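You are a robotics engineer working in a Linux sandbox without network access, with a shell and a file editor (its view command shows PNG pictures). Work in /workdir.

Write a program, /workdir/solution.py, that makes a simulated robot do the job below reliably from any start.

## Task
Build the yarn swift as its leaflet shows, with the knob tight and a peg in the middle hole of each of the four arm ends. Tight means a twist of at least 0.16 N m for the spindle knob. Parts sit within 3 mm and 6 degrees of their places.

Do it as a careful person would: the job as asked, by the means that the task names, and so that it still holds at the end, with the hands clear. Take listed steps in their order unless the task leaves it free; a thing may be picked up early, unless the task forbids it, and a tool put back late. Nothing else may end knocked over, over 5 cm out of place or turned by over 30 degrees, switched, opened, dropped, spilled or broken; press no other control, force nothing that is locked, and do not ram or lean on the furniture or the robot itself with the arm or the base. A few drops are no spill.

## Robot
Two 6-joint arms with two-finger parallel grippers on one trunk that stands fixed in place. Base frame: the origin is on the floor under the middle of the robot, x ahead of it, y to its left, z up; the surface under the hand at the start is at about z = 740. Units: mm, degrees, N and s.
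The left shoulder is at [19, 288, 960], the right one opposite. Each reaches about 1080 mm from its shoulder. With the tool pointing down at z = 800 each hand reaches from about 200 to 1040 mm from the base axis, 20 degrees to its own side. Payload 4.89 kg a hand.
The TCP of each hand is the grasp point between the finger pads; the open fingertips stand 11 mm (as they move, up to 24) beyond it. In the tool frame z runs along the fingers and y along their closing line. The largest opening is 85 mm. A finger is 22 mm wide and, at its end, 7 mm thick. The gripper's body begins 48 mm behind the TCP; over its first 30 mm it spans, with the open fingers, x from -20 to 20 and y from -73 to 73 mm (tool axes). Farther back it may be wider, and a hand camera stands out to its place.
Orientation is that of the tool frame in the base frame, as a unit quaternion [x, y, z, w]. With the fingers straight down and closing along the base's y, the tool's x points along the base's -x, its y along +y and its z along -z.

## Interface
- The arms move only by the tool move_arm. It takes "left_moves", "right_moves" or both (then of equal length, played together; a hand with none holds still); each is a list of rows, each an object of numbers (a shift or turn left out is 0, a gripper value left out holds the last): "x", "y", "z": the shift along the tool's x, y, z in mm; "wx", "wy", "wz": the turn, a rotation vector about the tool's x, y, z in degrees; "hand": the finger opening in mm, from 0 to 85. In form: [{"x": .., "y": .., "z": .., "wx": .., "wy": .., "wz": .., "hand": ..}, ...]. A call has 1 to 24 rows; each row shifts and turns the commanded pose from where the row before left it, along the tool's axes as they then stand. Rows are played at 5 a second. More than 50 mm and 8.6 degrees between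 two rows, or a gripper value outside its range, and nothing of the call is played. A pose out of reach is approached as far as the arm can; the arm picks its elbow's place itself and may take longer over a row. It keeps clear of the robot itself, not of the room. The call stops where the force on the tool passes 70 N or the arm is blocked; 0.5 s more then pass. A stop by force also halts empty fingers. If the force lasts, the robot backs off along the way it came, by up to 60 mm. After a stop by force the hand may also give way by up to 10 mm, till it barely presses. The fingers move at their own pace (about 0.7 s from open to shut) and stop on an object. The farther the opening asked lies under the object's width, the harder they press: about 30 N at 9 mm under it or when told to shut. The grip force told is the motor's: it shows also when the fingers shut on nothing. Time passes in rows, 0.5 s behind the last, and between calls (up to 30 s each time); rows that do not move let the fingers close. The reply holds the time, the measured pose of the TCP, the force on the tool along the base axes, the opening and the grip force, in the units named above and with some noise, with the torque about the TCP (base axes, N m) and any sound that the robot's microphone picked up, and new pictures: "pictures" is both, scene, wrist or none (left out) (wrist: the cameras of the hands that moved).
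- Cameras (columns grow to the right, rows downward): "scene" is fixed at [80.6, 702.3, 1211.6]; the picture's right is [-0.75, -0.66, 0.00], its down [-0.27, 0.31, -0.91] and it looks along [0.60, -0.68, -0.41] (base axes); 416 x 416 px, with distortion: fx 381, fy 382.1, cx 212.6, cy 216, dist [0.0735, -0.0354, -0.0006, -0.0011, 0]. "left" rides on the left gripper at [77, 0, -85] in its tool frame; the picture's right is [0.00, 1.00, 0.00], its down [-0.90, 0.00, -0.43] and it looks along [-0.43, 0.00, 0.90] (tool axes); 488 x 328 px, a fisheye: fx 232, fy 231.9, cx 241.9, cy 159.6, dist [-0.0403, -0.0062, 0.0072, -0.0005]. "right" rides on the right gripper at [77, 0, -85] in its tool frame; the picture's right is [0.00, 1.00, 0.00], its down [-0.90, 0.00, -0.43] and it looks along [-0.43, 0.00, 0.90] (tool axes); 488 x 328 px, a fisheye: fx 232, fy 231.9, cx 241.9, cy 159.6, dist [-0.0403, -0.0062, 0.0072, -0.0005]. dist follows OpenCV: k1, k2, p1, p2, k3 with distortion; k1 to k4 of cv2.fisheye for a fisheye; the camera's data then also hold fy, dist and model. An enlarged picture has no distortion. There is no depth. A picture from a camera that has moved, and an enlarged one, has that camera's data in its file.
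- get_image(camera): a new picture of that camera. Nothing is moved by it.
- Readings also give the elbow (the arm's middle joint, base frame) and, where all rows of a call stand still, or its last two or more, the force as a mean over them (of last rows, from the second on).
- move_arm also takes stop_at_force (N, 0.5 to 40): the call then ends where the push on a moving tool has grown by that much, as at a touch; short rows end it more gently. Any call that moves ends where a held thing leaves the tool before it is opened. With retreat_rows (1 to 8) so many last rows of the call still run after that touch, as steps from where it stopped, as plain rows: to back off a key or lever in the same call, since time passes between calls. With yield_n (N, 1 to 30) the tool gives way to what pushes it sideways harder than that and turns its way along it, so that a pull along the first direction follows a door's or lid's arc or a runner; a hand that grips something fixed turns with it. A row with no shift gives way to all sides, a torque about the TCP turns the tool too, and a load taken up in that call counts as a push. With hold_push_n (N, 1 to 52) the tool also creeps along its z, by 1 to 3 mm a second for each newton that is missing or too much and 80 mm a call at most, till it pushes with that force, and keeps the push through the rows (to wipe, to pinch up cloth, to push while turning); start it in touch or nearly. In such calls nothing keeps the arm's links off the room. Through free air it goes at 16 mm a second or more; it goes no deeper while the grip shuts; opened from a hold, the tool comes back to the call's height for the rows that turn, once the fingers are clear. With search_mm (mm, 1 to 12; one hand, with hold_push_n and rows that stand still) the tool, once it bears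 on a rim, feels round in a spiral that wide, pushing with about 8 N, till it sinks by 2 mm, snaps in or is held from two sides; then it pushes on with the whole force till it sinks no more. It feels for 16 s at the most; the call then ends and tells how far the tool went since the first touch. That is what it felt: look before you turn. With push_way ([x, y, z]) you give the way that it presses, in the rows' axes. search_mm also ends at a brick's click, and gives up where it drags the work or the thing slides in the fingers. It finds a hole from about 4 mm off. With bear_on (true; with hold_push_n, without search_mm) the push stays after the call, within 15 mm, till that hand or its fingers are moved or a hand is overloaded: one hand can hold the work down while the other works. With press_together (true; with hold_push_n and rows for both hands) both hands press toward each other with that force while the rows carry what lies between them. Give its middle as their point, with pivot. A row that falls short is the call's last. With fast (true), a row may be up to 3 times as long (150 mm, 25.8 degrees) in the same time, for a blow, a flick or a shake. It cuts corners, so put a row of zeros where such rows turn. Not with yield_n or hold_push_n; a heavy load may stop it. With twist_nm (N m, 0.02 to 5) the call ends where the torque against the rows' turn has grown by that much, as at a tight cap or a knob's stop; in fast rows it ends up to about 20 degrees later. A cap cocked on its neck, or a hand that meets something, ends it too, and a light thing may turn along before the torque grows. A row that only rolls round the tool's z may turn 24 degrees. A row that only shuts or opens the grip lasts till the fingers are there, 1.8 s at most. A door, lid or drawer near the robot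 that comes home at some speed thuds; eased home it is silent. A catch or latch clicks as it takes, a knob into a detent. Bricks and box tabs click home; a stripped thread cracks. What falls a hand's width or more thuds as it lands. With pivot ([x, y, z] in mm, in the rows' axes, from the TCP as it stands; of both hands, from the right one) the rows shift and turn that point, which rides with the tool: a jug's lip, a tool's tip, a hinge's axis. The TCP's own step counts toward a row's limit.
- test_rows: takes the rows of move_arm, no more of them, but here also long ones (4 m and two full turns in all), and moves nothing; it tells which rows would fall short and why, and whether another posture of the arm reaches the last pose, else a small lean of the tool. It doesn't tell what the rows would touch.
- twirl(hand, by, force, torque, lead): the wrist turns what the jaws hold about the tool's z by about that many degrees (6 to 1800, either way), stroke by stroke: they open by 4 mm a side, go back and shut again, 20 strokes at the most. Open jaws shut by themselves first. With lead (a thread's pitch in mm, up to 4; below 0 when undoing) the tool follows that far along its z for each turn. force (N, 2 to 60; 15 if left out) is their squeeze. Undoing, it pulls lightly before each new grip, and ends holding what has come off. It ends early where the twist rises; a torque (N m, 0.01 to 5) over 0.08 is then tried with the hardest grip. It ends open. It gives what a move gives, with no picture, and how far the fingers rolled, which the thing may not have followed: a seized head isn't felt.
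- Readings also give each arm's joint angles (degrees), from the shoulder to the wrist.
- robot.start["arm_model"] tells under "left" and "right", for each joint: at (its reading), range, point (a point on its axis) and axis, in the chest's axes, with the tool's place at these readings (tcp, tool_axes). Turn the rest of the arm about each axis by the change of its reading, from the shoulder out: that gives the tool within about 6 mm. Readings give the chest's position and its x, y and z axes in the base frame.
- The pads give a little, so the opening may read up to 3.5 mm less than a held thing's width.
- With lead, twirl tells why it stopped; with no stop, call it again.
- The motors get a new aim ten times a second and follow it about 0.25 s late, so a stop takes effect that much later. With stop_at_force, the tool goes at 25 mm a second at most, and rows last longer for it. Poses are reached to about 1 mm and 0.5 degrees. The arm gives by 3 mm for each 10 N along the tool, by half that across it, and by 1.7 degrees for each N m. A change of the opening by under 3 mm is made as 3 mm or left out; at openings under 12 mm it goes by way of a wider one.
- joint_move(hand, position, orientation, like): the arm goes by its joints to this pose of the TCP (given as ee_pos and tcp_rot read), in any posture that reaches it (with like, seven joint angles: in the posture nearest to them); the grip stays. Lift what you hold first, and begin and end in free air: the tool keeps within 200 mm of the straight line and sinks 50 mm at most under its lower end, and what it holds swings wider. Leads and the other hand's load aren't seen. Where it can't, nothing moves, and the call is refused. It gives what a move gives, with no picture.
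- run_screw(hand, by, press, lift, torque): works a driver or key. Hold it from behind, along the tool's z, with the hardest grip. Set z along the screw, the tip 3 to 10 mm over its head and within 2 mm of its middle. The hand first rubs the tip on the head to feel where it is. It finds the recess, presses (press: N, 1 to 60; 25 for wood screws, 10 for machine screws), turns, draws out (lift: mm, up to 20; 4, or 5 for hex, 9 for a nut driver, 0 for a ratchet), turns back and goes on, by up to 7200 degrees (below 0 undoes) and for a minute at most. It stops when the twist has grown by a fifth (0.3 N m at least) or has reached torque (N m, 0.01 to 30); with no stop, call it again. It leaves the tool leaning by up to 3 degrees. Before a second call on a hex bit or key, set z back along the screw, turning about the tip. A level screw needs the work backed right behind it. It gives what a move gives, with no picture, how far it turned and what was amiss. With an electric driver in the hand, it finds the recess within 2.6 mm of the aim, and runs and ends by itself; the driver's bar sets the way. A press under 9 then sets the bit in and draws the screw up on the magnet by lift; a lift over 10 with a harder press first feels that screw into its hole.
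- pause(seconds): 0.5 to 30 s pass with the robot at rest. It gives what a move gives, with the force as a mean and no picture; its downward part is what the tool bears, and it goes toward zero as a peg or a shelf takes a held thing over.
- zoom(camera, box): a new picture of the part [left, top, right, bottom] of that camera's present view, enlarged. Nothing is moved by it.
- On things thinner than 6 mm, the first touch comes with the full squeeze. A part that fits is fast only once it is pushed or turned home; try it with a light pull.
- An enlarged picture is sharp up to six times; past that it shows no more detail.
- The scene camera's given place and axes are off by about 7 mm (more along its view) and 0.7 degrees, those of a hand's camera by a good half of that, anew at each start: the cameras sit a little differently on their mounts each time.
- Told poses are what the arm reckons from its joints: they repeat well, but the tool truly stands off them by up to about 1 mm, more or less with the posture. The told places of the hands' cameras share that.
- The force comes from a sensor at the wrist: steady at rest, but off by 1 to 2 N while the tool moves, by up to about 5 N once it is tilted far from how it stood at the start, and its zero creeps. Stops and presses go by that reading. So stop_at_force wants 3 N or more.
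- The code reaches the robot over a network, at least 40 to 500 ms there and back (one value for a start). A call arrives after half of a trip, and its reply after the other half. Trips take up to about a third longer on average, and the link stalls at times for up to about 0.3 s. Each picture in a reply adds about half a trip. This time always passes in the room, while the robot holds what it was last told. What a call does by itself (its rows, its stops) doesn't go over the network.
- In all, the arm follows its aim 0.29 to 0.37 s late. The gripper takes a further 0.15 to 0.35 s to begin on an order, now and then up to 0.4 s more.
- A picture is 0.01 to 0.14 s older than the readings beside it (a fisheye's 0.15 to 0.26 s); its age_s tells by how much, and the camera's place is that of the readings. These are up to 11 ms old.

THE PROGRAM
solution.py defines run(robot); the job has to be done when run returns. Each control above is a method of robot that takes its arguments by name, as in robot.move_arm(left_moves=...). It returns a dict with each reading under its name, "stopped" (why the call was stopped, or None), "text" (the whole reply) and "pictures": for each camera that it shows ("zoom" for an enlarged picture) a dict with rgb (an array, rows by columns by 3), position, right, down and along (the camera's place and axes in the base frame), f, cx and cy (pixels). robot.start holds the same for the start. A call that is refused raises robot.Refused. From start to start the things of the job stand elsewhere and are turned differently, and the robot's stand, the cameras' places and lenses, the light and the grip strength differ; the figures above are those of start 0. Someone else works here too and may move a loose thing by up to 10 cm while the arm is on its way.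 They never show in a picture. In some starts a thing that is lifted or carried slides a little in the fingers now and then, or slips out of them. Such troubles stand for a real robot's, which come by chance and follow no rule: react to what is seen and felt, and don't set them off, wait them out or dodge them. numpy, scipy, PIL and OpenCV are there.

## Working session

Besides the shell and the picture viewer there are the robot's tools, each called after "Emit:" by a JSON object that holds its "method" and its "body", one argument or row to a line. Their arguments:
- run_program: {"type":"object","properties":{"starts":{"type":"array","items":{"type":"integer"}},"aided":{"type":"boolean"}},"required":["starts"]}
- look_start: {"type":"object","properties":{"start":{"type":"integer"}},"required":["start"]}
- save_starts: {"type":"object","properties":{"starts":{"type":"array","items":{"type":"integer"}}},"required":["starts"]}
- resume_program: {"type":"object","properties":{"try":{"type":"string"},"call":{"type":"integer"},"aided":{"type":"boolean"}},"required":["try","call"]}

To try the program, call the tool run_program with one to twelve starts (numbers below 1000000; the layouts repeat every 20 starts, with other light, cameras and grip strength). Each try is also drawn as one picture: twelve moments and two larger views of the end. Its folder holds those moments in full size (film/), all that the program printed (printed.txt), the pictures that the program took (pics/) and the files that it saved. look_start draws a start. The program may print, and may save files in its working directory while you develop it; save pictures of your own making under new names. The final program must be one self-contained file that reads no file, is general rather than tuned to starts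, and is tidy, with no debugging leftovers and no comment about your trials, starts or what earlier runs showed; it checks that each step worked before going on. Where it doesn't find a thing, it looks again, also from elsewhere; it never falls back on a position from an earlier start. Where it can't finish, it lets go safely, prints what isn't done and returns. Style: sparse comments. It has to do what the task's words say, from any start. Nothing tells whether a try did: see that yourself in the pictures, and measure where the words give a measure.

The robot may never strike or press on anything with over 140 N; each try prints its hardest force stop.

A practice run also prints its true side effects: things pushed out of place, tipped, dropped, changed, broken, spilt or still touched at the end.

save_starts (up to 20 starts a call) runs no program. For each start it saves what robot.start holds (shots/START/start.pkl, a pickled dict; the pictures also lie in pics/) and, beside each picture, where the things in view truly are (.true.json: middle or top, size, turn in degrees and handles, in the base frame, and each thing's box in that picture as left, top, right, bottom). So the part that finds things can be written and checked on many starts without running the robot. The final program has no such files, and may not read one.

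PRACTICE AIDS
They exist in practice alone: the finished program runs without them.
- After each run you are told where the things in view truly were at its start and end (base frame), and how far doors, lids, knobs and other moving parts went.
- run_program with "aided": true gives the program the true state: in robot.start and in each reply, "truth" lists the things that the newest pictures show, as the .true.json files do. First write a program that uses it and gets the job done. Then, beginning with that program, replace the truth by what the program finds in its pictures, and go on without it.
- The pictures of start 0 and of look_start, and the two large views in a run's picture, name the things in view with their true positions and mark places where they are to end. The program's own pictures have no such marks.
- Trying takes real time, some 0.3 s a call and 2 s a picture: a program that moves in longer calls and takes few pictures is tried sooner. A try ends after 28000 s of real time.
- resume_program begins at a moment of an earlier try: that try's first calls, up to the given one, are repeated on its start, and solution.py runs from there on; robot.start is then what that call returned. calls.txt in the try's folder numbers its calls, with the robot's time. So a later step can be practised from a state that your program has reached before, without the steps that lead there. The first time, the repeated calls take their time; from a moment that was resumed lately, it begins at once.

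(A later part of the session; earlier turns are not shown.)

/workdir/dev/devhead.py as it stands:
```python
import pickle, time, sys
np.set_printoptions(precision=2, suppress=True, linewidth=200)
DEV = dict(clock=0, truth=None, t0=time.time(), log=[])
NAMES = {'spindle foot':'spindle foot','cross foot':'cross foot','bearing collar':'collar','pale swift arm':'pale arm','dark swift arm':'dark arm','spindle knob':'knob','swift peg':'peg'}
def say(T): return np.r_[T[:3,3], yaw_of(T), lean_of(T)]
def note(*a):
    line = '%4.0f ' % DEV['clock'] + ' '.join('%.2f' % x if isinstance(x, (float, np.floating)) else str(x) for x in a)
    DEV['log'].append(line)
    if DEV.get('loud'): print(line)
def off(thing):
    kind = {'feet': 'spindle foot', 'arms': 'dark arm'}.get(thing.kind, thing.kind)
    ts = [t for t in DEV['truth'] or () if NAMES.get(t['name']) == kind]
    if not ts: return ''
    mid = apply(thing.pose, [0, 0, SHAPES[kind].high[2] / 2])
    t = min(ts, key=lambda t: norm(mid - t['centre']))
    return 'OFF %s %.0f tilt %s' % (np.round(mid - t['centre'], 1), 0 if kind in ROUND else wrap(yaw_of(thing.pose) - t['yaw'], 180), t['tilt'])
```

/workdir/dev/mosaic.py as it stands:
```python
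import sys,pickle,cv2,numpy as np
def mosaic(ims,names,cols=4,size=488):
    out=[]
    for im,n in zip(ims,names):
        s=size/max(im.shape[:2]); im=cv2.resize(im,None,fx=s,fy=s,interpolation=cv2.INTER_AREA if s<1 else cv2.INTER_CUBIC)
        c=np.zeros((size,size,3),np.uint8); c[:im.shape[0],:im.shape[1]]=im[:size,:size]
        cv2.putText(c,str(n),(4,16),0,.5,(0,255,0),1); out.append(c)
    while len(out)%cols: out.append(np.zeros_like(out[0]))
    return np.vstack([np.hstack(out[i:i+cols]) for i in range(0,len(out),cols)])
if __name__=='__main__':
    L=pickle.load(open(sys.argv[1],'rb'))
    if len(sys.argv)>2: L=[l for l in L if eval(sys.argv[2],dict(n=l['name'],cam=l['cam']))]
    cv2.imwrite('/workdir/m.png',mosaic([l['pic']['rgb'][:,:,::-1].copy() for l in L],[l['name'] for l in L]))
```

```bash
cd /workdir && cat src/f_bench.py
```

```text
# ---------------------------------------------------------------- ways to handle the parts

HOVER = 80
Way = namedtuple('Way', 'cost hand thing grip goal')


@cache
def grips(kind, fallen=False):
    """Tool poses to take a part at, in its own frame, and a cost for each."""
    height = {'spindle foot': 39, 'collar': 19, 'knob': 18, 'peg': 73}.get(kind)
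    if fallen:
        ways = [(height - 3, 0, 0, lean, 32.5 - WIDTHS[kind] / 2, 0) for lean in (-55, -45, -35, 35, 45, 55)]
    elif height:
        yaws, leans = [0] if kind in ROUND else range(0, 180, 15), [0] if kind == 'peg' else (0, -22, 22)
        ways = [(height, yaw, 0, lean, 12, abs(lean) / 8) for lean in leans for yaw in yaws]
    else:
        # bars are taken beside their hole
        ways = [(14 + abs(lean) / 8, 0, 24 + 0.4 * WIDTHS[kind] + more, lean, 12, more / 10 + abs(lean) / 8)
                for more, lean in ((0, 0), (18, 0), (0, -20), (20, 20))]
    poses = [level(0, 0, z, yaw) @ DOWN @ shift(-beside) @ turn(Y, lean) @ shift(z=-depth) for z, yaw, beside, lean, depth, _ in ways]
    return np.array(poses), np.array(ways)[:, -1]


def alike(kind, pose):
    """The poses that are the same for this part."""
    return [pose @ turn(Z, yaw) for yaw in range(0, 360, 15 if Thing(kind, pose).upright else 180)]


def on_side(kind):
    """A round part lying along x, about its middle."""
    return shift(z=WIDTHS[kind] / 2) @ turn(Y, 90) @ shift(z=-SHAPES[kind].high[2] / 2)


def footprint(kind):
    x, y, _ = SHAPES[kind].high
    if kind in ROUND:
        return ring(12) * x + 8 * Z
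    return lattice(np.linspace(-x, x, int(x / 7)), (-y, y)).reshape(-1, 3) + 8 * Z


def room(kind, poses, stage):
    """For a part lying at these poses in the swift's frame: its gap, and its hand's, to the swift's first parts."""
    zones = [rod(62, -99, 99)]
    for earlier in ORDER[:stage]:
        x, y, _ = np.abs(apply(SEATS[earlier], SHAPES[earlier].high))
        zones.append(block(-x, x, -y, y, -99, 99))
    built = [Thing('zone', shift(), Shape(zones))]
    fingers = apply(grips(kind)[0][0], lattice(np.linspace(-20, 20, 3), np.linspace(-66, 66, 7)).reshape(-1, 3))
    for_hand = [clearance(apply(turn(Z, yaw), fingers), poses, built) for yaw in (range(0, 180, 30) if kind in ROUND else (0, 180))]
    return np.minimum(clearance(footprint(kind), poses, built), np.max(for_hand, 0))


# ---------------------------------------------------------------- what lies where

class Bench:
    """Keeps track of the things, and moves the hands between them."""

    def __init__(self, robot):
        self.robot = robot
        self.hands = [Hand(robot, 'left'), Hand(robot, 'right')]
        self.mat = self.base = None
        self.loose, self.built, self.filled = [], [], []
        self.spin = 0.0

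    def hole(self, end):
        """The mouth of the middle hole in one of the arm ends 0 to 3; the even ones are the pale arm's."""
        return self.base @ turn(Z, self.spin + 90 * end) @ shift(145, 0, 64)

    def seat(self, kind):
        return self.base @ turn(Z, self.spin if 'arm' in kind else 0) @ SEATS[kind]

    def swift(self):
        return ([Thing(kind, self.seat(kind)) for kind in self.built]
                + [Thing('peg', self.hole(end) @ shift(z=-TENON)) for end in self.filled])

    def part(self, kind):
        return next((thing for thing in self.loose if thing.kind == kind), None)

    def take_off(self, part):
        self.loose = [thing for thing in self.loose if thing.kind != part.kind or norm(thing.place - part.place) > 25]

    def things(self, but=None):
        rest = copy(self)
        if but:
            rest.take_off(but)
        return rest.loose + self.swift() + [Thing('behind', self.mat)]

    def fixtures(self):
        return [thing for thing in self.things() if thing.kind not in SEATS]

    def nearest(self, place):
        return min(self.hands, key=lambda hand: norm(hand.pose[:3, 3] - place))

    def routes(self, start, goal):
        """Lists of stops between two poses, the most direct first."""
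        yield [start, goal]
        low, high = sorted((start[2, 3], goal[2, 3]))
        for height in [*np.arange(high, 1120, 15), *np.arange(high - 30, low, -30)]:
            up, over = (shift(z=height - T[2, 3]) @ T for T in (start, goal))
            way = over[:3, 3] - up[:3, 3]
            for bend in ([], [shift(*way) @ up], [shift(*-way) @ over]):
                yield [start] * int(height < start[2, 3]) + [up, *bend, over] + [goal] * int(height < goal[2, 3])

    def travel(self, hand, goal, opening=None):
        """Goes to a pose by a low way that is clear of everything."""
        if opening and opening < hand.width - 8:
            hand.grip(opening)
        points = gripper(round(max(hand.width, opening or 0))).surface
        points = np.r_[points, hand.held.surface] if hand.held else points
        best, route = 3, None
        for stops in self.routes(hand.aim, goal):
            poses = stops[:1] + [T for a, b in zip(stops, stops[1:]) for T in hand.line(a, b, 12)]
            merit = min(12, REACH + 17 - hand.posture(poses)[0].max())
            if merit > best + 0.5 and (merit := min(merit, clearance(points, poses, self.things()).min())) > best + 0.5:
                best, route = merit, stops
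            if best > 11.5:
                break
        if route is None:
            raise Trouble(f'no clear way for the {hand.side} hand')
        note('travel', hand.side, best, route[0][2, 3], len(route)) if best < 11.5 else None  #dev
        stops = [hand.aim, *route]
        hand.move(*[b for a, b in zip(stops, route) if not np.allclose(a, b) and not np.allclose(b, goal)], goal,
                  opening=opening, settle=2)

    def rest(self, hand):
        goal = self.mat @ level(-150, 430 * hand.sign, 270) @ DOWN
        if norm((hand.pose - goal)[:3, 3]) > 30:
            self.travel(hand, goal)

    def give_way_to(self, hand):
        self.rest(self.hands[1 - self.hands.index(hand)])


class Lookout(Bench):
    """Finds and measures the things."""

    def find_mat(self):
        views = [View(picture) for picture in self.robot.start['pictures'].values()]
        for spread in (200, 320, None):
            found = next(candidates('mat', views, shift(680, 0, MAT_Z), (450, 800), np.arange(-15, 16, 1.5), 6), None)
            note('mat', found and (say(found[0].pose), found[1]))  #dev
            if found and found[1] > 0.28:
                self.mat = found[0].pose
                return
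            if spread is None:
                raise Trouble('the mat with the parts was not found')
            for hand in self.hands:
                hand.move(level(620, spread * hand.sign, 1100) @ DOWN, settle=2)
            views = [hand.look() for hand in self.hands]

    def survey(self, wanted):
        """Finds the wanted things anew, and looks from other places for what is missing."""
        missing, stale = list(wanted), self.loose
        self.loose = [thing for thing in stale if thing.kind not in wanted]
        for x, y, z, yaw in ((-40, 210, 300, 0), (40, 170, 260, 0), (-50, 300, 230, -25), (-20, 150, 280, 40)):
            for hand in self.hands:
                self.travel(hand, self.mat @ level(x, y * hand.sign, z, yaw * hand.sign) @ DOWN, None if hand.held else 85)
            views = [hand.look() for hand in self.hands]
            if 'stand' in missing:
                found = next(candidates('mat', views, self.mat, (230, 470), np.arange(-2, 2.1, 0.5)), None)
                self.mat = found[0].pose if found else self.mat
            missing = [kind for kind in missing if not self.find(kind, views)]
            if not missing:
                return
        raise Trouble('not found: ' + ', '.join(missing))

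    def find(self, kind, views):
        if kind == 'swift':
            return self.find_swift(views)
        if kind == 'peg':
            return self.find_pegs(views)
        thing = self.spot(kind, views, self.things())
        self.loose += [thing] * bool(thing)
        return bool(thing)

    def spot(self, kind, views, others, height=0):
        """Searches the mat for a thing, and confirms it in an enlarged picture."""
        guesses = []
        taken = [thing for thing in others if height == 0 and thing.place[2] < MAT_Z + 5]
        found = candidates(kind, views, self.mat @ shift(z=height), (225, 465), np.arange(0, 180, 3))
        free = ((guess, score) for guess, score in islice(found, 40) if all(t.gap(guess.place + 5 * Z) > 8 for t in taken))
        for guess, score in islice(free, 6 if kind in ROUND else 3):
            eye = min(views, key=lambda view: norm(view.eye - guess.place))
            thing, share = fit(guess, [eye], (10, 10, 0, 0, 0, 3), others)
            guesses.append((score + share * (1 if kind in ROUND else 0.3), thing, self.hands[views.index(eye)]))
        for _, thing, hand in sorted(guesses, key=lambda guess: -guess[0])[:2]:
            view = hand.zoom(thing.surface)
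            thing, share = fit(thing, [view], (4, 4, 0, 0, 0, 1.5), others)
            post = 'foot' in kind and fit(Thing('spindle', thing.pose), [hand.zoom(Thing('spindle', thing.pose).surface)], (2, 2, 0, 0, 0, 0))[1]
            note('spot', kind, hand.side, say(thing.pose), share, post, off(thing))  #dev
            if share > 0.55 and (post > 0.45) == (kind == 'spindle foot'):
                return thing
        return None

    def find_pegs(self, views):
        stand = self.part('stand')
        if not stand:
            return False
        self.loose = [thing for thing in self.loose if thing.kind != 'peg']
        pegs = [Thing('peg', stand.pose @ shift(x, y, 16 - TENON)) for x, y in product((-30, 30), repeat=2)]
        view = self.nearest(stand.place).zoom(np.concatenate([peg.surface for peg in pegs]))
        for peg in sorted(pegs, key=lambda peg: norm(peg.place - view.eye)):
            found, share = fit(peg, [view], (2, 2, 0, 0, 0, 0), self.things())
            note('stand peg', say(inv(peg.pose) @ found.pose), share)  #dev
            self.loose += [peg] * bool(share > 0.45)
        count = sum(thing.kind == 'peg' for thing in self.things() + [hand.held for hand in self.hands if hand.held])
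        return count >= 4

    def find_swift(self, views):
        feet, arms = self.feet(), self.arms()
        others = self.loose + [Thing('behind', self.mat)]
        top = self.spot((arms or feet).kind, views, others, 48 if arms else 0)
        if not top:
            return False
        if arms:
            view = self.nearest(top.place).zoom(apply(shift(*top.place), ring(8) * 130 - 40 * Z))
            tries = [fit(feet.at(level(*top.place[:2], MAT_Z, yaw)), [view], (3, 3, 0, 0, 0, 4), [top, *others]) for yaw in range(0, 90, 6)]
            found, share = max(tries, key=lambda found: found[1])
            note('feet', say(found.pose), share, off(found))  #dev
            if share < 0.4:
                return False
        else:
            found = top
        before = yaw_of(self.base)
        self.base = level(*found.place, before + wrap(yaw_of(found.pose) - before, 90 if feet.kind == 'feet' else 180))
        if arms:
            self.spin = wrap(self.spin + wrap(yaw_of(top.pose) - yaw_of(self.arms().pose), 90 if top.kind == 'arms' else 180))
        return True

    def feet(self):
        return Thing('feet' if 'cross foot' in self.built else 'spindle foot', self.base)

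    def arms(self):
        if 'dark arm' in self.built:
            return Thing('arms', self.seat('dark arm'))
        return Thing('pale arm', self.seat('pale arm')) if 'pale arm' in self.built else None

    def close_ups(self, hand, thing):
        """An enlarged picture of a thing, and of a long one's middle as well."""
        points, out = thing.surface, norm(thing.shape.surface[:, :2])
        return [hand.zoom(points[out < radius]) for radius in ((140,) if thing.kind in ROUND else (140, 32))]

    def inspect(self, thing, views, spread, others, axes=None, least=0.5):
        """Measures a thing where it is expected."""
        found, share = fit(thing, views, spread, others, axes)
        note('see', thing.kind, say(inv(thing.pose) @ found.pose), share, off(found))  #dev
        if share < least:
            raise Trouble(f'the {thing.kind} is not where it should be')
        return found

    def locate(self, hand, play=4):
        """Measures where the swift stands and how its arms are turned."""
        feet, arms = self.feet(), self.arms()
        views = self.close_ups(hand, arms or feet)
        if arms:
            found = self.inspect(arms, views, (5, 5, 1, 1, 1, play), [t for t in self.things() if 'arm' not in t.kind])
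            self.spin += wrap(yaw_of(found.pose) - yaw_of(arms.pose))
            self.base = shift(*(found.place - arms.place)[:2]) @ self.base
            spread = (0.3, 0.3, 1, 0, 0, play)
        else:
            spread = (6, 6, 0.5, 0, 0, play)
        found = self.inspect(self.feet(), views, spread, [t for t in self.things() if 'foot' not in t.kind], least=0.35)
        self.spin = wrap(self.spin - wrap(yaw_of(found.pose) - yaw_of(self.base))) if arms else 0.0
        self.base = level(*found.place[:2], MAT_Z, yaw_of(found.pose))

    def measure_load(self, hand):
        """Measures how the held part sits between the fingers. Mostly it can only have sunk or swung."""
        load = hand.load
        views = self.close_ups(hand, load)
        for view in views:
            view.blinds = view.blinds[:1]
        pads = level(*apply(hand.pose, 12 * Z), np.degrees(np.arctan2(hand.pose[0, 1], -hand.pose[1, 1])))
        found, share = fit(load, views, (0, 0.7, 5, 0.7, 5, 0.7), [], pads)
        note('load', load.kind, say(inv(load.pose) @ found.pose), share, off(found))  #dev
        if share < 0.65:
            again, better = fit(load, views, (10, 1, 15, 1, 20, 3), [], pads)
            note('load again', say(inv(load.pose) @ again.pose), better, off(again))  #dev
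            if better > share + 0.12:
                found, share = again, better
        if share > 0.4:
            hand.held = found.at(inv(hand.pose) @ found.pose)
        return share > 0.4

    def calibrate(self, hand):
        arm = self.part('pale arm')
        end = np.sign(arm.pose[1, 0]) * hand.sign
        holes = np.array([(end * x, 0, 16) for x in ARM_HOLES[-3:]], float)
        self.give_way_to(hand)
        views = []
        for yaw, back in ((-90, (70, 40, 162)), (0, (70, -40, 162)), (90, (70, 40, 162)),
                          (90, (30, 0, 75)), (0, (30, 0, 75)), (-90, (30, 0, 75))):
            self.travel(hand, level(*apply(arm.pose, holes[1]), yaw) @ DOWN @ shift(*-np.array(back)))
            views.append(hand.zoom(apply(arm.pose, holes), 20))
        mount = calibrate_mount(views, arm, holes)
        if mount is None:
            raise Trouble(f'the {hand.side} camera could not be calibrated')
        hand.mount = mount


class Planner(Lookout):
    """Chooses places, hands and grips."""

    def __init__(self, robot):
        super().__init__(robot)
        self.random, self.variety = np.random.default_rng(0), 0

    def choose(self, thing, goals, others, hands=None):
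        """The cheapest way to move a part to one of the goals, or None. After setbacks other ways get a chance."""
        starts, (poses, costs) = alike(thing.kind, thing.pose), grips(thing.kind, thing.fallen)
        ends, count = np.array([*starts, *goals])[:, None] @ poses, len(starts)
        fingers = gripper(WIDTHS[thing.kind] + 14).surface
        gaps = clearance(fingers, ends, others)
        lowest = (ends[..., 2, :3] @ fingers.T).min(-1) + ends[..., 2, 3]
        ways = []
        for hand in hands or self.hands:
            stretch, roll = hand.posture(shift(z=HOVER) @ ends)
            cost = np.maximum(12 - gaps, 0) / 4 + np.maximum(stretch - 750, 0) / 40 + (roll / 150)**2
            cost += self.random.random(cost.shape) * self.variety
            cost[(gaps < 2.5) | (lowest < MAT_Z + 1) | (stretch > REACH) | (np.abs(roll) > ROLL)] = np.inf
            cost = costs + (cost + stretch / 800)[:count, None] + cost[count:] + np.abs(roll[:count, None] - roll[count:]) / 300
            start, goal, grip = np.unravel_index(cost.argmin(), cost.shape)
            if cost.min() < np.inf:
                ways.append(Way(cost.min(), hand, thing.at(starts[start]), poses[grip], goals[goal]))
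        return min(ways, key=lambda way: way.cost, default=None)

    def spare_spots(self, thing):
        """Free places on the mat, the best first, where a part is out of the way and can be fetched again."""
        kind, others = thing.kind, self.things(but=thing)
        yaws = [0] if kind in ROUND else range(0, 180, 15)
        places = lattice(np.linspace(-156, 156, 53), np.linspace(-390, 390, 53)).reshape(-1, 3)
        poses = np.tile([turn(Z, yaw) for yaw in yaws], (len(places), 1, 1))
        poses[:, :3, 3] = places.repeat(len(yaws), 0)
        extent = np.abs(poses[:, :2, 3]) + np.abs(poses[:, :2, :2]) @ SHAPES[kind].high[:2]
        poses = self.mat @ poses[(extent < ((155, 395) if kind in ROUND else (173, 442))).all(1)]
        gaps = clearance(footprint(kind), poses, others)
        poses, gaps = poses[gaps > 7], gaps[gaps > 7]
        if kind in ORDER[1:]:
            gaps = np.minimum(gaps, room(kind, inv(self.base) @ poses, ORDER.index(kind)))
        stretch = np.min([hand.posture(poses @ shift(z=110) @ DOWN)[0] for hand in self.hands], 0)
        cost = norm(poses[:, :3, 3] - thing.place) / 150 + np.maximum(24 - gaps, 0) / 4 + np.maximum(stretch - 700, 0) / 30
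        for i in [i for i in np.argsort(cost) if gaps[i] > 7][:60:4]:
            if self.choose(thing.at(poses[i]), alike(kind, self.seat(kind)), self.fixtures()):
                yield poses[i]

    def way_aside(self, thing):
        for spot in self.spare_spots(thing):
            if not np.allclose(np.abs(inv(spot) @ thing.pose)[:2], np.eye(4)[:2], atol=[0.1, 0.1, 0.5, 12]):
                if way := self.choose(thing, alike(thing.kind, spot), self.things(but=thing)):
                    return way
        return None

    def next_move(self):
        """The way to move the next part of the leaflet, or else one that has to make way or to be stood up."""
        thing, *later = (self.part(kind) for kind in ORDER[len(self.built):])
        for other in later:
            if other.fallen or room(other.kind, [inv(self.base) @ other.pose], len(self.built) + 1)[0] < 5:
                return self.way_aside(other)
        goals, others = alike(thing.kind, self.seat(thing.kind)), self.things(but=thing)
        if not thing.fallen and (way := self.choose(thing, goals, others)):
            return way
        for other in later:
            if not thing.fallen and self.choose(thing, goals, [t for t in others if t is not other]):
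                return self.way_aside(other)
        return self.way_aside(thing)

    def rehearse(self, site, limit):
        """What it would cost to build the swift at this site."""
        trial = copy(self)
        trial.base, trial.built = site, []
        total = 0
        while len(trial.built) < len(ORDER) and total < limit:
            way = trial.next_move()
            if way is None:
                return np.inf
            total += way.cost + 2
            trial.take_off(way.thing)
            if norm((way.goal - site)[:2, 3]) < 1:
                trial.built.append(way.thing.kind)
            else:
                trial.loose.append(way.thing.at(way.goal))
        return total

    def choose_site(self):
        """Where to set the spindle foot down: clear of the fixtures, within reach, and few parts have to make way."""
        places = lattice(np.arange(-30, 91, 5), np.arange(-150, 251, 10)).reshape(-1, 3)
        sites = self.mat @ np.array([shift(*place) for place in places])[:, None] @ [turn(Z, a) for a in range(0, 180, 5)]
        sites = sites.reshape(-1, 4, 4)
        feet = np.abs(apply(inv(self.mat), sites[:, None, :3, 3] + 130 * ring(4) @ sites[:, :3, :3].transpose(0, 2, 1)))
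        arms = np.concatenate([apply(SEATS[kind], footprint(kind)) for kind in ('pale arm', 'dark arm')])
        gaps = clearance(arms, sites, self.fixtures())
        good = (gaps > 12) & (feet[..., 0].max(1) < 160)
        sites, cost = sites[good], np.maximum(25 - gaps[good], 0) / 15
        for stage, kind in enumerate(ORDER):
            if stage:
                gaps = room(kind, inv(sites) @ self.part(kind).pose, stage)
                cost += np.where(gaps < 8, 5, np.maximum(25 - gaps, 0) / 12)
            stretch = np.min([np.maximum(hand.posture(sites @ shift(z=120) @ DOWN)[0],
                                         hand.posture(shift(*self.part(kind).place + 90 * Z) @ DOWN)[0] - 25)
                              for hand in self.hands], 0)
            cost += np.maximum(stretch - 740, 0) / 50
        best, site = 50 + 20 * self.variety, None
        for attempt in range(30):
            i = cost.argmin()
            total = self.rehearse(sites[i], best - cost[i]) + cost[i]
            if total < best:
                best, site = total, sites[i]
            if site is not None and attempt >= 5:
                break
            cost[np.abs(sites - sites[i])[:, :2].reshape(-1, 8) @ [100, 0, 0, 1, 100, 0, 0, 1] < 45] = np.inf
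        if site is None:
            raise Trouble('no room for the swift on the mat')
        note('site', say(inv(self.mat) @ site), best)  #dev
        return site

    def turning_site(self, hand):
        """The nearest place where the arms turn all round, and where this hand and the pegs' hand reach."""
        hubs = apply(self.mat, lattice(np.arange(-30, 60, 5), np.arange(-200, 201, 5)).reshape(-1, 3))
        poses = np.array([shift(*hub) for hub in hubs])
        gaps = clearance(ring(120) * 201 + 45 * Z, poses, self.fixtures())
        other = min(self.hands, key=lambda hand: hand.posture(self.part('stand').pose @ DOWN)[0])
        arc = [turn(Z, angle * -other.sign) @ shift(145, 0, 155) @ DOWN for angle in range(135, 300, 20)]
        stretch = np.maximum(other.posture(poses[:, None] @ arc)[0].max(1), hand.posture(poses @ shift(z=130) @ DOWN)[0])
        cost = np.maximum(28 - gaps, 0) / 8 + np.maximum(stretch - 720, 0) / 30 + norm(hubs - self.base[:3, 3]) / 200
        cost[(gaps < 12) | (stretch > REACH)] = np.inf
        if cost.min() == np.inf:
            raise Trouble('no room for the arms to turn')
        note('turning site', apply(inv(self.mat), hubs[cost.argmin()]), gaps[cost.argmin()], stretch[cost.argmin()])  #dev
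        return hubs[cost.argmin()]

    def peg_ways(self, spin):
        """For each empty arm end, with the arms turned so, the best way to bring a peg there."""
        trial = copy(self)
        trial.spin, ways = spin, {}
        for end in set(range(4)) - set(self.filled):
            goals = [trial.hole(end) @ level(0, 0, -TENON, yaw) for yaw in (0, 180)]
            found = [trial.choose(peg, goals, trial.things(but=peg)) for peg in self.loose if peg.kind == 'peg']
            if any(found):
                ways[end] = min(filter(None, found), key=lambda way: way.cost)
        return ways
```

```bash
cd /workdir && cat src/g_job.py
```

```text
# ---------------------------------------------------------------- the job

TIGHT = 0.22


class Job(Planner):
    def __init__(self, robot):
        super().__init__(robot)
        self.calibrated, self.tight = [], False

    def wanted(self):
        """What should be in sight on the mat."""
        away = self.built + [hand.held.kind for hand in self.hands if hand.held]
        return ['swift'] * bool(self.built) + [kind for kind in ORDER if kind not in away] + ['peg']

    # ------------------------------------------------------------ handling

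    def descend(self, hand, goal, kind):
        if not hand.move(goal, settle=2, stop_at_force=4):
            raise Trouble(f'the hand touched something on its way down to the {kind}')

    def close_on(self, hand, kind):
        hand.grip(max(WIDTHS[kind] - 12, 0))
        note('gripped', kind, hand.side, hand.width, hand.force)  #dev
        if abs(hand.width + 1 - WIDTHS[kind]) > 4:
            raise Trouble(f'the fingers did not close on the {kind}')

    def pick(self, way):
        hand, thing, others = way.hand, way.thing, self.things(but=way.thing)
        self.give_way_to(hand)
        self.travel(hand, shift(z=HOVER) @ thing.pose @ way.grip, WIDTHS[thing.kind] + 14)
        for height, play in ((35, 8), (0, 3)):
            spread = (play, play, 0, 0, 0, 0 if thing.upright else play / 3)
            thing = self.inspect(thing, self.close_ups(hand, thing), spread, others, shift(*thing.surface.mean(0)))
            self.descend(hand, shift(z=height) @ thing.pose @ way.grip, thing.kind)
        self.close_on(hand, thing.kind)
        self.take_off(way.thing)
        hand.held = thing.at(inv(hand.pose) @ thing.pose)
        hand.rise(20, step=10)

    def release(self, hand, kind):
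        hand.held = None
        hand.grip(WIDTHS[kind] + 14)
        hand.rise(HOVER - 10, step=25, settle=2)

    def put(self, hand, goal):
        """Lays the held part on the mat."""
        self.travel(hand, shift(z=20) @ goal @ inv(hand.held.pose))
        self.measure_load(hand)
        tool = goal @ inv(hand.held.pose)
        if hand.move(shift(z=8) @ tool, stop_at_force=4):
            hand.move(shift(z=-5) @ tool, step=2, stop_at_force=3)
        load = hand.load
        note('put', load.kind, say(inv(goal) @ load.pose), hand.force)  #dev
        if load.place[2] > MAT_Z + 6:
            raise Trouble(f'something is in the way of the {load.kind}')
        self.release(hand, load.kind)
        load = load.at(level(*load.place[:2], MAT_Z, yaw_of(load.pose)))
        spread = (6, 6, 0, 0, 0, 0 if load.upright else 2)
        self.loose.append(self.inspect(load, self.close_ups(hand, load), spread, self.things()))

    def lower(self, hand, height):
        """Slides the held part down the spindle to this height, feeling for the hole or the notch where it catches."""
        for attempt in range(5):
            hand.rise(height - 3 - hand.load.place[2], step=2, stop_at_force=3)
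            short = hand.load.place[2] - height
            note('lower', hand.held.kind, short, hand.force, bool(hand.stopped))  #dev
            if short < 3.5 or attempt == 4:
                return short < 3.5
            if short < 12 and (hand.held.kind, attempt % 2) in (('cross foot', 0), ('cross foot', 1), ('dark arm', 1)):
                hand.follow([turn(Z, angle, hand.load.place) @ hand.aim for angle in (1, 2, 1, 0, -1, -2, -1, 0)], hold_push_n=3)
            else:
                hand.follow([hand.aim] * 2, hold_push_n=3, search_mm=2 + attempt // 2)
            note('felt', hand.load.place[2] - height, hand.force)  #dev

    def stack(self, hand, goal):
        """Sets the held part on the spindle."""
        kind = hand.held.kind
        facing, above = inv(self.seat(kind)) @ goal, TIP - SEATS[kind][2, 3]
        self.travel(hand, shift(z=above + 14) @ goal @ inv(hand.held.pose))
        for _ in range(3):
            self.locate(hand)
            seen = self.measure_load(hand)
            goal = self.seat(kind) @ facing
            tool = goal @ inv(hand.held.pose)
            if not seen or clearance(gripper(WIDTHS[kind] + 14).surface, [tool], self.swift())[0] < 1.5:
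                raise Trouble(f'the {kind} has slid too far in the fingers')
            hand.arrive(shift(z=above + 5) @ tool)
            if self.lower(hand, goal[2, 3] + (6 if kind == 'knob' else 0)):
                break
            hand.rise(self.base[2, 3] + TIP + 14 - hand.load.place[2], step=10, settle=2)
        else:
            raise Trouble(f'the {kind} would not go on the spindle')
        self.release(hand, kind)
        if self.gap_under(hand, Thing(kind, goal)) > (10 if kind == 'knob' else 4):
            raise Trouble(f'the {kind} is not seated')
        self.built.append(kind)

    def gap_under(self, hand, thing):
        """How far a part on the spindle stands above its seat."""
        spread, others = (0.7, 0.7, 12, 0, 0, 0 if thing.upright else 3), [t for t in self.things() if t.kind != thing.kind]
        return self.inspect(thing, self.close_ups(hand, thing), spread, others, least=0.4).place[2] - thing.place[2]

    # ------------------------------------------------------------ feet, collar and arms

    def get_ready(self):
        if self.mat is None:
            self.find_mat()
        if len(self.calibrated) < 2:
            self.survey(['stand', 'pale arm'])
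        for hand in self.hands:
            if hand.side not in self.calibrated:
                self.calibrate(hand)
                self.calibrated.append(hand.side)
        self.survey(['stand', *self.wanted()])

    def build(self):
        if not self.built:
            self.base = self.choose_site()
        while len(self.built) < len(ORDER):
            way = self.next_move()
            if way is None:
                raise Trouble(f'no way to bring the {ORDER[len(self.built)]} to its place')
            self.pick(way)
            if norm((way.goal - self.base)[:2, 3]) > 1:
                self.put(way.hand, way.goal)
            elif self.built:
                self.stack(way.hand, way.goal)
            else:
                self.put(way.hand, way.goal)
                self.base = self.loose.pop().pose
                self.built.append(way.thing.kind)

    # ------------------------------------------------------------ the knob

    def take_knob(self, hand):
        """Grips the knob with the wrist wound back; tells the twist that the sensor shows without load."""
        tools = np.array([level(*self.base[:2, 3], MAT_Z + 96, yaw) @ DOWN for yaw in range(0, 360, 2)])
        tool = tools[np.argmin(np.abs(hand.posture(tools)[1] - hand.sign * (ROLL - 3)))]
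        if norm((hand.pose - tool)[:3, 3]) > 15:
            self.travel(hand, shift(z=40) @ tool, 46)
            self.descend(hand, tool, 'knob')
        else:
            hand.grip(42)
            hand.roll(hand.sign * (hand.posture(hand.aim)[1] - hand.posture(tool)[1]), 23)
            hand.move(shift(3, 3, 3) @ tool, tool)
        zero = hand.twist
        self.close_on(hand, 'knob')
        return zero

    def stroke(self, hand):
        """Turns the knob step by step, by nearly a turn or till it is tight; tells the twist on it."""
        zero = self.take_knob(hand)
        hand.rise(-1.2)
        twist = firm = 0
        while twist < TIGHT and firm < 12 and hand.sign * hand.posture(hand.aim)[1] > 18 - ROLL:
            firm = firm + 1 if twist > 0.07 else 0
            if firm in (5, 7, 9):
                # the feet turn along on the mat unless they are pressed down
                hand.rise(-1.5)
            hand.roll(4 if firm else 18, 9)
            twist = hand.twist - zero
            note('  twist', twist, hand.force) if twist > 0.07 else None  #dev
        note('stroke', twist, hand.force, hand.width)  #dev
        return twist

    def tighten(self):
        """Runs the knob on, slides the swift by it to where the arms can turn, and makes it tight."""
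        hand = min(self.hands, key=lambda hand: hand.posture(self.base @ shift(z=130) @ DOWN)[0] + norm((hand.pose - self.base)[:3, 3]) / 4)
        self.give_way_to(hand)
        self.travel(hand, level(*self.base[:2, 3], MAT_Z + 165) @ DOWN, 46)
        self.locate(hand)
        for count in range(11):
            twist = self.stroke(hand)
            if count == 1 or (count == 0 and twist >= TIGHT):
                self.slide(hand)
            if twist >= TIGHT:
                break
        self.release(hand, 'knob')
        self.locate(hand, 14)
        if twist < TIGHT or self.gap_under(hand, Thing('knob', self.seat('knob'))) > 4:
            raise Trouble('the knob did not get tight')
        self.tight = True

    def slide(self, hand):
        way = (self.turning_site(hand) - self.base[:3, 3]) * [1, 1, 0]
        if norm(way) > 8:
            self.base = shift(*way) @ self.base
            if not hand.move(shift(*way) @ hand.aim, stop_at_force=12):
                raise Trouble('the swift caught on something')

    # ------------------------------------------------------------ the pegs

    def turn_arms(self, spin):
        """Turns the arms to this angle on the feet, holding one of them near the hub."""
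        def arc(end, angle):
            tool = self.hole(end) @ shift(-85, 0, 10) @ DOWN
            return [turn(Z, a, self.base[:3, 3]) @ tool for a in np.linspace(0, angle, int(abs(angle) / 7) + 2)]

        def strain(hand, end, angle):
            stretch, roll = hand.posture(shift(z=HOVER) @ arc(end, angle))
            return max(np.abs(np.unwrap(roll, period=360)).max() - ROLL, stretch.max() - REACH) + abs(angle) / 10

        angle = wrap(spin - self.spin)
        hand, end, angle = min(product(self.hands, range(4), (angle, angle - 360 * np.sign(angle))), key=lambda way: strain(*way))
        self.give_way_to(hand)
        self.travel(hand, shift(z=HOVER) @ arc(end, angle)[0], 44)
        self.locate(hand, 8)
        poses = arc(end, angle + wrap(spin - self.spin - angle))
        self.descend(hand, poses[0], 'arm')
        self.close_on(hand, 'pale arm')
        self.spin = spin
        if not hand.follow(poses[1:] + poses[-1:], stop_at_force=12):
            raise Trouble('the arms do not turn freely')
        self.release(hand, 'pale arm')
        self.locate(hand, 8)

    def find_hole(self, hand, end):
        """Measures the mouth of a middle hole. The arm lies level unless the picture clearly shows it tipped."""
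        hub = self.hole(end) @ shift(-145, 0, -16)
        arm, others = Thing('dark arm' if end % 2 else 'pale arm', hub), [t for t in self.swift() if 'arm' not in t.kind]
        views = [hand.zoom(apply(hub, lattice(xs, (-20, 20)).reshape(-1, 3) + 16 * Z)) for xs in ((30, 205), (100, 190))]
        found = self.inspect(arm, views, (4, 4, 0, 0.5, 5, 6), others)
        if lean_of(found.pose) < 1.3:
            found = self.inspect(arm.at(level(*found.place, yaw_of(found.pose))), views, (2, 2, 0, 0, 0, 0.7), others)
        self.spin = wrap(self.spin + wrap(yaw_of(found.pose) - yaw_of(hub)))
        self.base = shift(*(found.place - arm.place)[:2]) @ self.base
        return found.pose @ shift(145, 0, 16)

    def push_peg(self, hand, end):
        """The arm tips under the least push, so the peg is leaned along with it before it is pushed home."""
        for _ in range(4):
            mouth = self.find_hole(hand, end)
            self.measure_load(hand)
            tool = level(*mouth[:3, 3], yaw_of(hand.load.pose)) @ inv(hand.held.pose)
            hand.arrive(shift(z=5) @ tool)
            hand.rise(-28, step=1.5, stop_at_force=3)
            note('peg touch', apply(inv(mouth), hand.load.place), hand.force, bool(hand.stopped))  #dev
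            hand.move(turn(mouth[:3, 1], 5.5, hand.load.place + 2 * Z) @ hand.aim, step=2)
            hand.move(shift(*-20 * hand.load.pose[:3, 2]) @ hand.aim, step=1.5, stop_at_force=11)
            depth = MAT_Z + 64 - hand.load.place[2]
            note('peg push', apply(inv(mouth), hand.load.place), hand.force, bool(hand.stopped))  #dev
            if depth > 25:
                hand.move(shift(z=MAT_Z + 64 - TENON - mouth[2, 3]) @ tool, step=2)
                note('peg level', hand.force)  #dev
                return
            hand.move(shift(z=-8) @ tool, step=3)
            hand.rise(24, step=5, settle=3)
        raise Trouble('a peg would not go into its hole')

    def set_peg(self, hand, ends):
        """Sets the held peg in one of these arm ends."""
        goals = [self.hole(end) @ level(0, 0, -TENON, yaw) for end in ends for yaw in (0, 180)]
        best = self.reachable(hand, goals)
        if best is None:
            raise Trouble('no empty hole is within reach')
        end = ends[best // 2]
        self.travel(hand, shift(z=TENON + 16) @ goals[best] @ inv(hand.held.pose))
        self.push_peg(hand, end)
        self.release(hand, 'peg')
        peg = Thing('peg', self.find_hole(hand, end) @ shift(z=-TENON))
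        found = self.inspect(peg, self.close_ups(hand, peg), (0.5, 0.5, 14, 2, 2, 0), self.swift())
        if found.place[2] > peg.place[2] + 3:
            raise Trouble('a peg is not home')
        self.filled.append(end)

    def set_pegs(self):
        """Pegs are pushed in with the arms over the feet, or the swift would tip."""
        while empty := [end for end in range(4) if end not in self.filled]:
            holder = next((hand for hand in self.hands if hand.held), None)
            if holder:
                self.set_peg(holder, empty)
            elif abs(wrap(self.spin, 90)) < 10 and (ways := self.peg_ways(self.spin)):
                end = min(ways, key=lambda end: ways[end].cost)
                self.pick(ways[end])
                self.set_peg(ways[end].hand, [end])
            else:
                spin = max((0, 180, 90, -90), key=lambda spin: len(self.peg_ways(spin)) - spin % 180 / 200 - abs(wrap(spin - self.spin)) / 900)
                if abs(wrap(spin - self.spin)) < 10:
                    raise Trouble('no way to bring a peg to an empty hole')
                self.turn_arms(spin)
        if abs(wrap(self.spin, 180)) > 3:
            self.turn_arms(self.spin - wrap(self.spin, 180))

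    # ------------------------------------------------------------ mishaps

    def reachable(self, hand, goals):
        """Which of these goals suits the present hold best, or None."""
        tools = np.array(goals) @ inv(hand.held.pose)
        stretch, roll = hand.posture(shift(z=HOVER) @ tools)
        gaps = clearance(gripper(WIDTHS[hand.held.kind] + 14).surface, tools, self.things())
        cost = np.where((stretch < REACH + 5) & (np.abs(roll) < ROLL) & (gaps > 2), stretch + np.abs(roll), np.inf)
        return cost.argmin() if cost.min() < np.inf else None

    def lay_aside(self, hand):
        kind = hand.held.kind
        for spot in self.spare_spots(hand.load):
            goals = alike(kind, spot)
            if (best := self.reachable(hand, goals)) is not None:
                self.give_way_to(hand)
                return self.put(hand, goals[best])
        raise Trouble(f'no free place for the {kind}')

    def back_off(self):
        for hand in self.hands:
            if hand.pose[2, 3] < MAT_Z + 200:
                if not hand.held:
                    hand.grip(min(max(hand.width + 10, 22), 85))
                hand.rise(MAT_Z + 205 - hand.pose[2, 3], step=15)

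    def recover(self):
        """After a mishap: hands up, a new look at everything, and a held part back on the mat."""
        self.back_off()
        if len(self.calibrated) == 2 and self.part('stand'):
            self.survey(self.wanted())
        for hand in self.hands:
            if hand.held and hand.held.kind != 'peg':
                self.lay_aside(hand)

    def work(self, steps):
        """Does the steps, starting anew after each mishap. Tells what is left."""
        mishaps = Counter()
        while steps and sum(mishaps.values()) < 16 and self.variety < 4:
            try:
                if mishaps:
                    self.recover()
                while steps:
                    steps[0]()
                    steps.pop(0)
                    self.variety = 0
            except Trouble as trouble:
                print('Mishap:', trouble)
                note('TROUBLE', trouble)  #dev
                self.variety = mishaps[str(trouble)]
                mishaps[str(trouble)] += 1
        for hand in self.hands:
            self.rest(hand)
        return steps


def run(robot):
    job = Job(robot)
    left = job.work([job.get_ready, job.build, job.tighten, job.set_pegs])
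    print('Not done: ' + ', '.join(step.__name__ for step in left) if left else 'The swift is built.')
```

```bash
cd /workdir && cat dev/build.sh dev/resume.py && ls dev && cat dev/lib.py && cat dev/devpart.py 2>/dev/null; ls runs | tail -30
```

```text
cd /workdir
if [ "$1" = final ]; then cat src/[a-g]_*.py | grep -v '#dev$' > solution.py
else cat src/[a-g]_*.py dev/devhead.py dev/devtail.py > solution.py; fi
python3 -m py_compile solution.py && wc -l solution.py
"usage: resume.py RUN CALL [file with def RESUME(job, args)] ; builds solution.py that starts from the snapshot at that call"
import sys, pickle, base64, os
os.system('sh /workdir/dev/build.sh')
s = [s for s in pickle.load(open(f'/workdir/runs/{sys.argv[1]}/snaps.pkl', 'rb')) if s['call'] == int(sys.argv[2])][-1]
print(s['name'], s['call'], s['clock'])
code = open(sys.argv[3]).read() if len(sys.argv) > 3 else 'def RESUME(job, args): onward(job)\n'
open('/workdir/solution.py', 'a').write(f"\nimport base64\nSTATE = pickle.loads(base64.b64decode({base64.b64encode(pickle.dumps(s))!r}))\n" + code)
build.sh
cal0.py
collect.py
devhead.py
devtail.py
exp_assemble.py
exp_knob.py
exp_noise.py
exp_peg.py
explib.py
holefit.py
lib.py
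mosaic.py
mount.pkl
plansim.py
resume.py
src_023
v0.py
import glob, pickle, sys
for f in sorted(glob.glob('/workdir/src/[a-g]_*.py')): exec(compile(open(f).read(), f, 'exec'))
exec(open('/workdir/dev/devhead.py').read())
DEV['loud'] = True
sys.path.insert(0, '/workdir/dev')
from mosaic import mosaic
def load(run): return pickle.load(open(glob.glob(f'/workdir/runs/{run}/log.pkl')[0], 'rb'))
def show(ims, names=None, cols=4, size=488, out='/workdir/m.png'):
    ims = [np.ascontiguousarray(np.clip(i, 0, 255).astype(np.uint8)[:, :, ::-1]) for i in ims]
    cv2.imwrite(out, mosaic(ims, names or ['']*len(ims), cols, size))
def true_pose(truth, n, k=0):
    t = [t for t in truth if t['name'] == n][k]
    return level(*t['centre'], t['yaw'])
def draw(view, things, others=(), up=1):
    im = cv2.resize(view.rgb, None, fx=up, fy=up, interpolation=cv2.INTER_CUBIC) if up != 1 else view.rgb.copy()
    im = 255*(np.clip(im, 0, 255)/255)**.75
    for t in things:
        P = apply(t.pose, t.shape.outline(apply(inv(t.pose), view.eye)))
        ok = ~hidden(view, P[:,2], [t, *others, *view.blinds])
        for u, v in view.project(P[ok][:, ::2].reshape(-1,3)):
            u, v = int(round((u+.5)*up-.5)), int(round((v+.5)*up-.5))
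            if 0 <= v < im.shape[0] and 0 <= u < im.shape[1]: im[v, u] = (0,255,0)
    return im
def true_things(truth):
    return [Thing(NAMES[t['name']], level(*t['centre'][:2], t['foot_top_z'][0], t['yaw'])) for t in truth if t['name'] in NAMES]
def unpack(t): return Thing(t[0], t[1], gripper(t[2]) if t[0] == 'hand' else None)
def view_of(log, v):
    p = dict(log['pics'][v[0]]); p['rgb'] = cv2.imdecode(p['rgb'], 1)
    out = View(p, blinds=[unpack(t) for t in v[2]]); out.pose = v[1]; out.eye = v[1][:3, 3]
    return out
def case(log, f): return unpack(f['thing']), [view_of(log, v) for v in f['views']], f['spread'], [unpack(t) for t in f['others']], f['axes']
def marks(view, thing, others=(), up=1):
    "matched pieces green, unmatched red"
    im = cv2.resize(view.rgb, None, fx=up, fy=up, interpolation=cv2.INTER_CUBIC) if up != 1 else view.rgb.copy()
    im = 255*(np.clip(im, 0, 255)/255)**.75
    P = apply(thing.pose, thing.shape.outline(apply(inv(thing.pose), view.eye))); uv = view.project(P)
    ok = view.shows(uv).all(1) & (norm(uv[:, 4] - uv[:, 0]) > 1); ok[ok] = ~hidden(view, P[ok, 2], [thing, *others, *view.blinds])
    if not ok.any(): return im
    r, m, p = edge_responses(view, thing, others, np.zeros(6), thing.pose)
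    _, good = fine_step(r, m, p, np.zeros(6), np.zeros(6))
    for piece, g in zip(uv[ok], good):
        for u, v in piece:
            u, v = int(round((u+.5)*up-.5)), int(round((v+.5)*up-.5))
            if 0 <= v < im.shape[0] and 0 <= u < im.shape[1]: im[v, u] = (0,255,0) if g else (255,0,0)
    return im
def overlays(specs, cols=4, size=400):
    ims, names = [], []
    for run, kind, clock in specs:
        log = load(run)
        f = [f for f in log['fits'] if f['thing'][0] == kind and abs(f['clock'] - clock) < 0.8][0]
        t, vs, sp, o, ax = case(log, f)
        for v in vs: ims.append(marks(v, t.at(f['out']), o)); names.append('%s %s %d %.2f' % (run[9:], kind, clock, f['share']))
    show(ims, names, cols, size)
010_start1
011_start0
012_start0
013_start0
014_start0
015_start0
016_start0
017_start0
018_start0
019_start0
020_start0
021_start0
022_start1
022_start10
022_start12
022_start16
022_start3
022_start5
022_start6
022_start9
023_start0
023_start1
023_start12
023_start8
024_start0
024_start8
025_start0
025_start1
025_start13
025_start8
```

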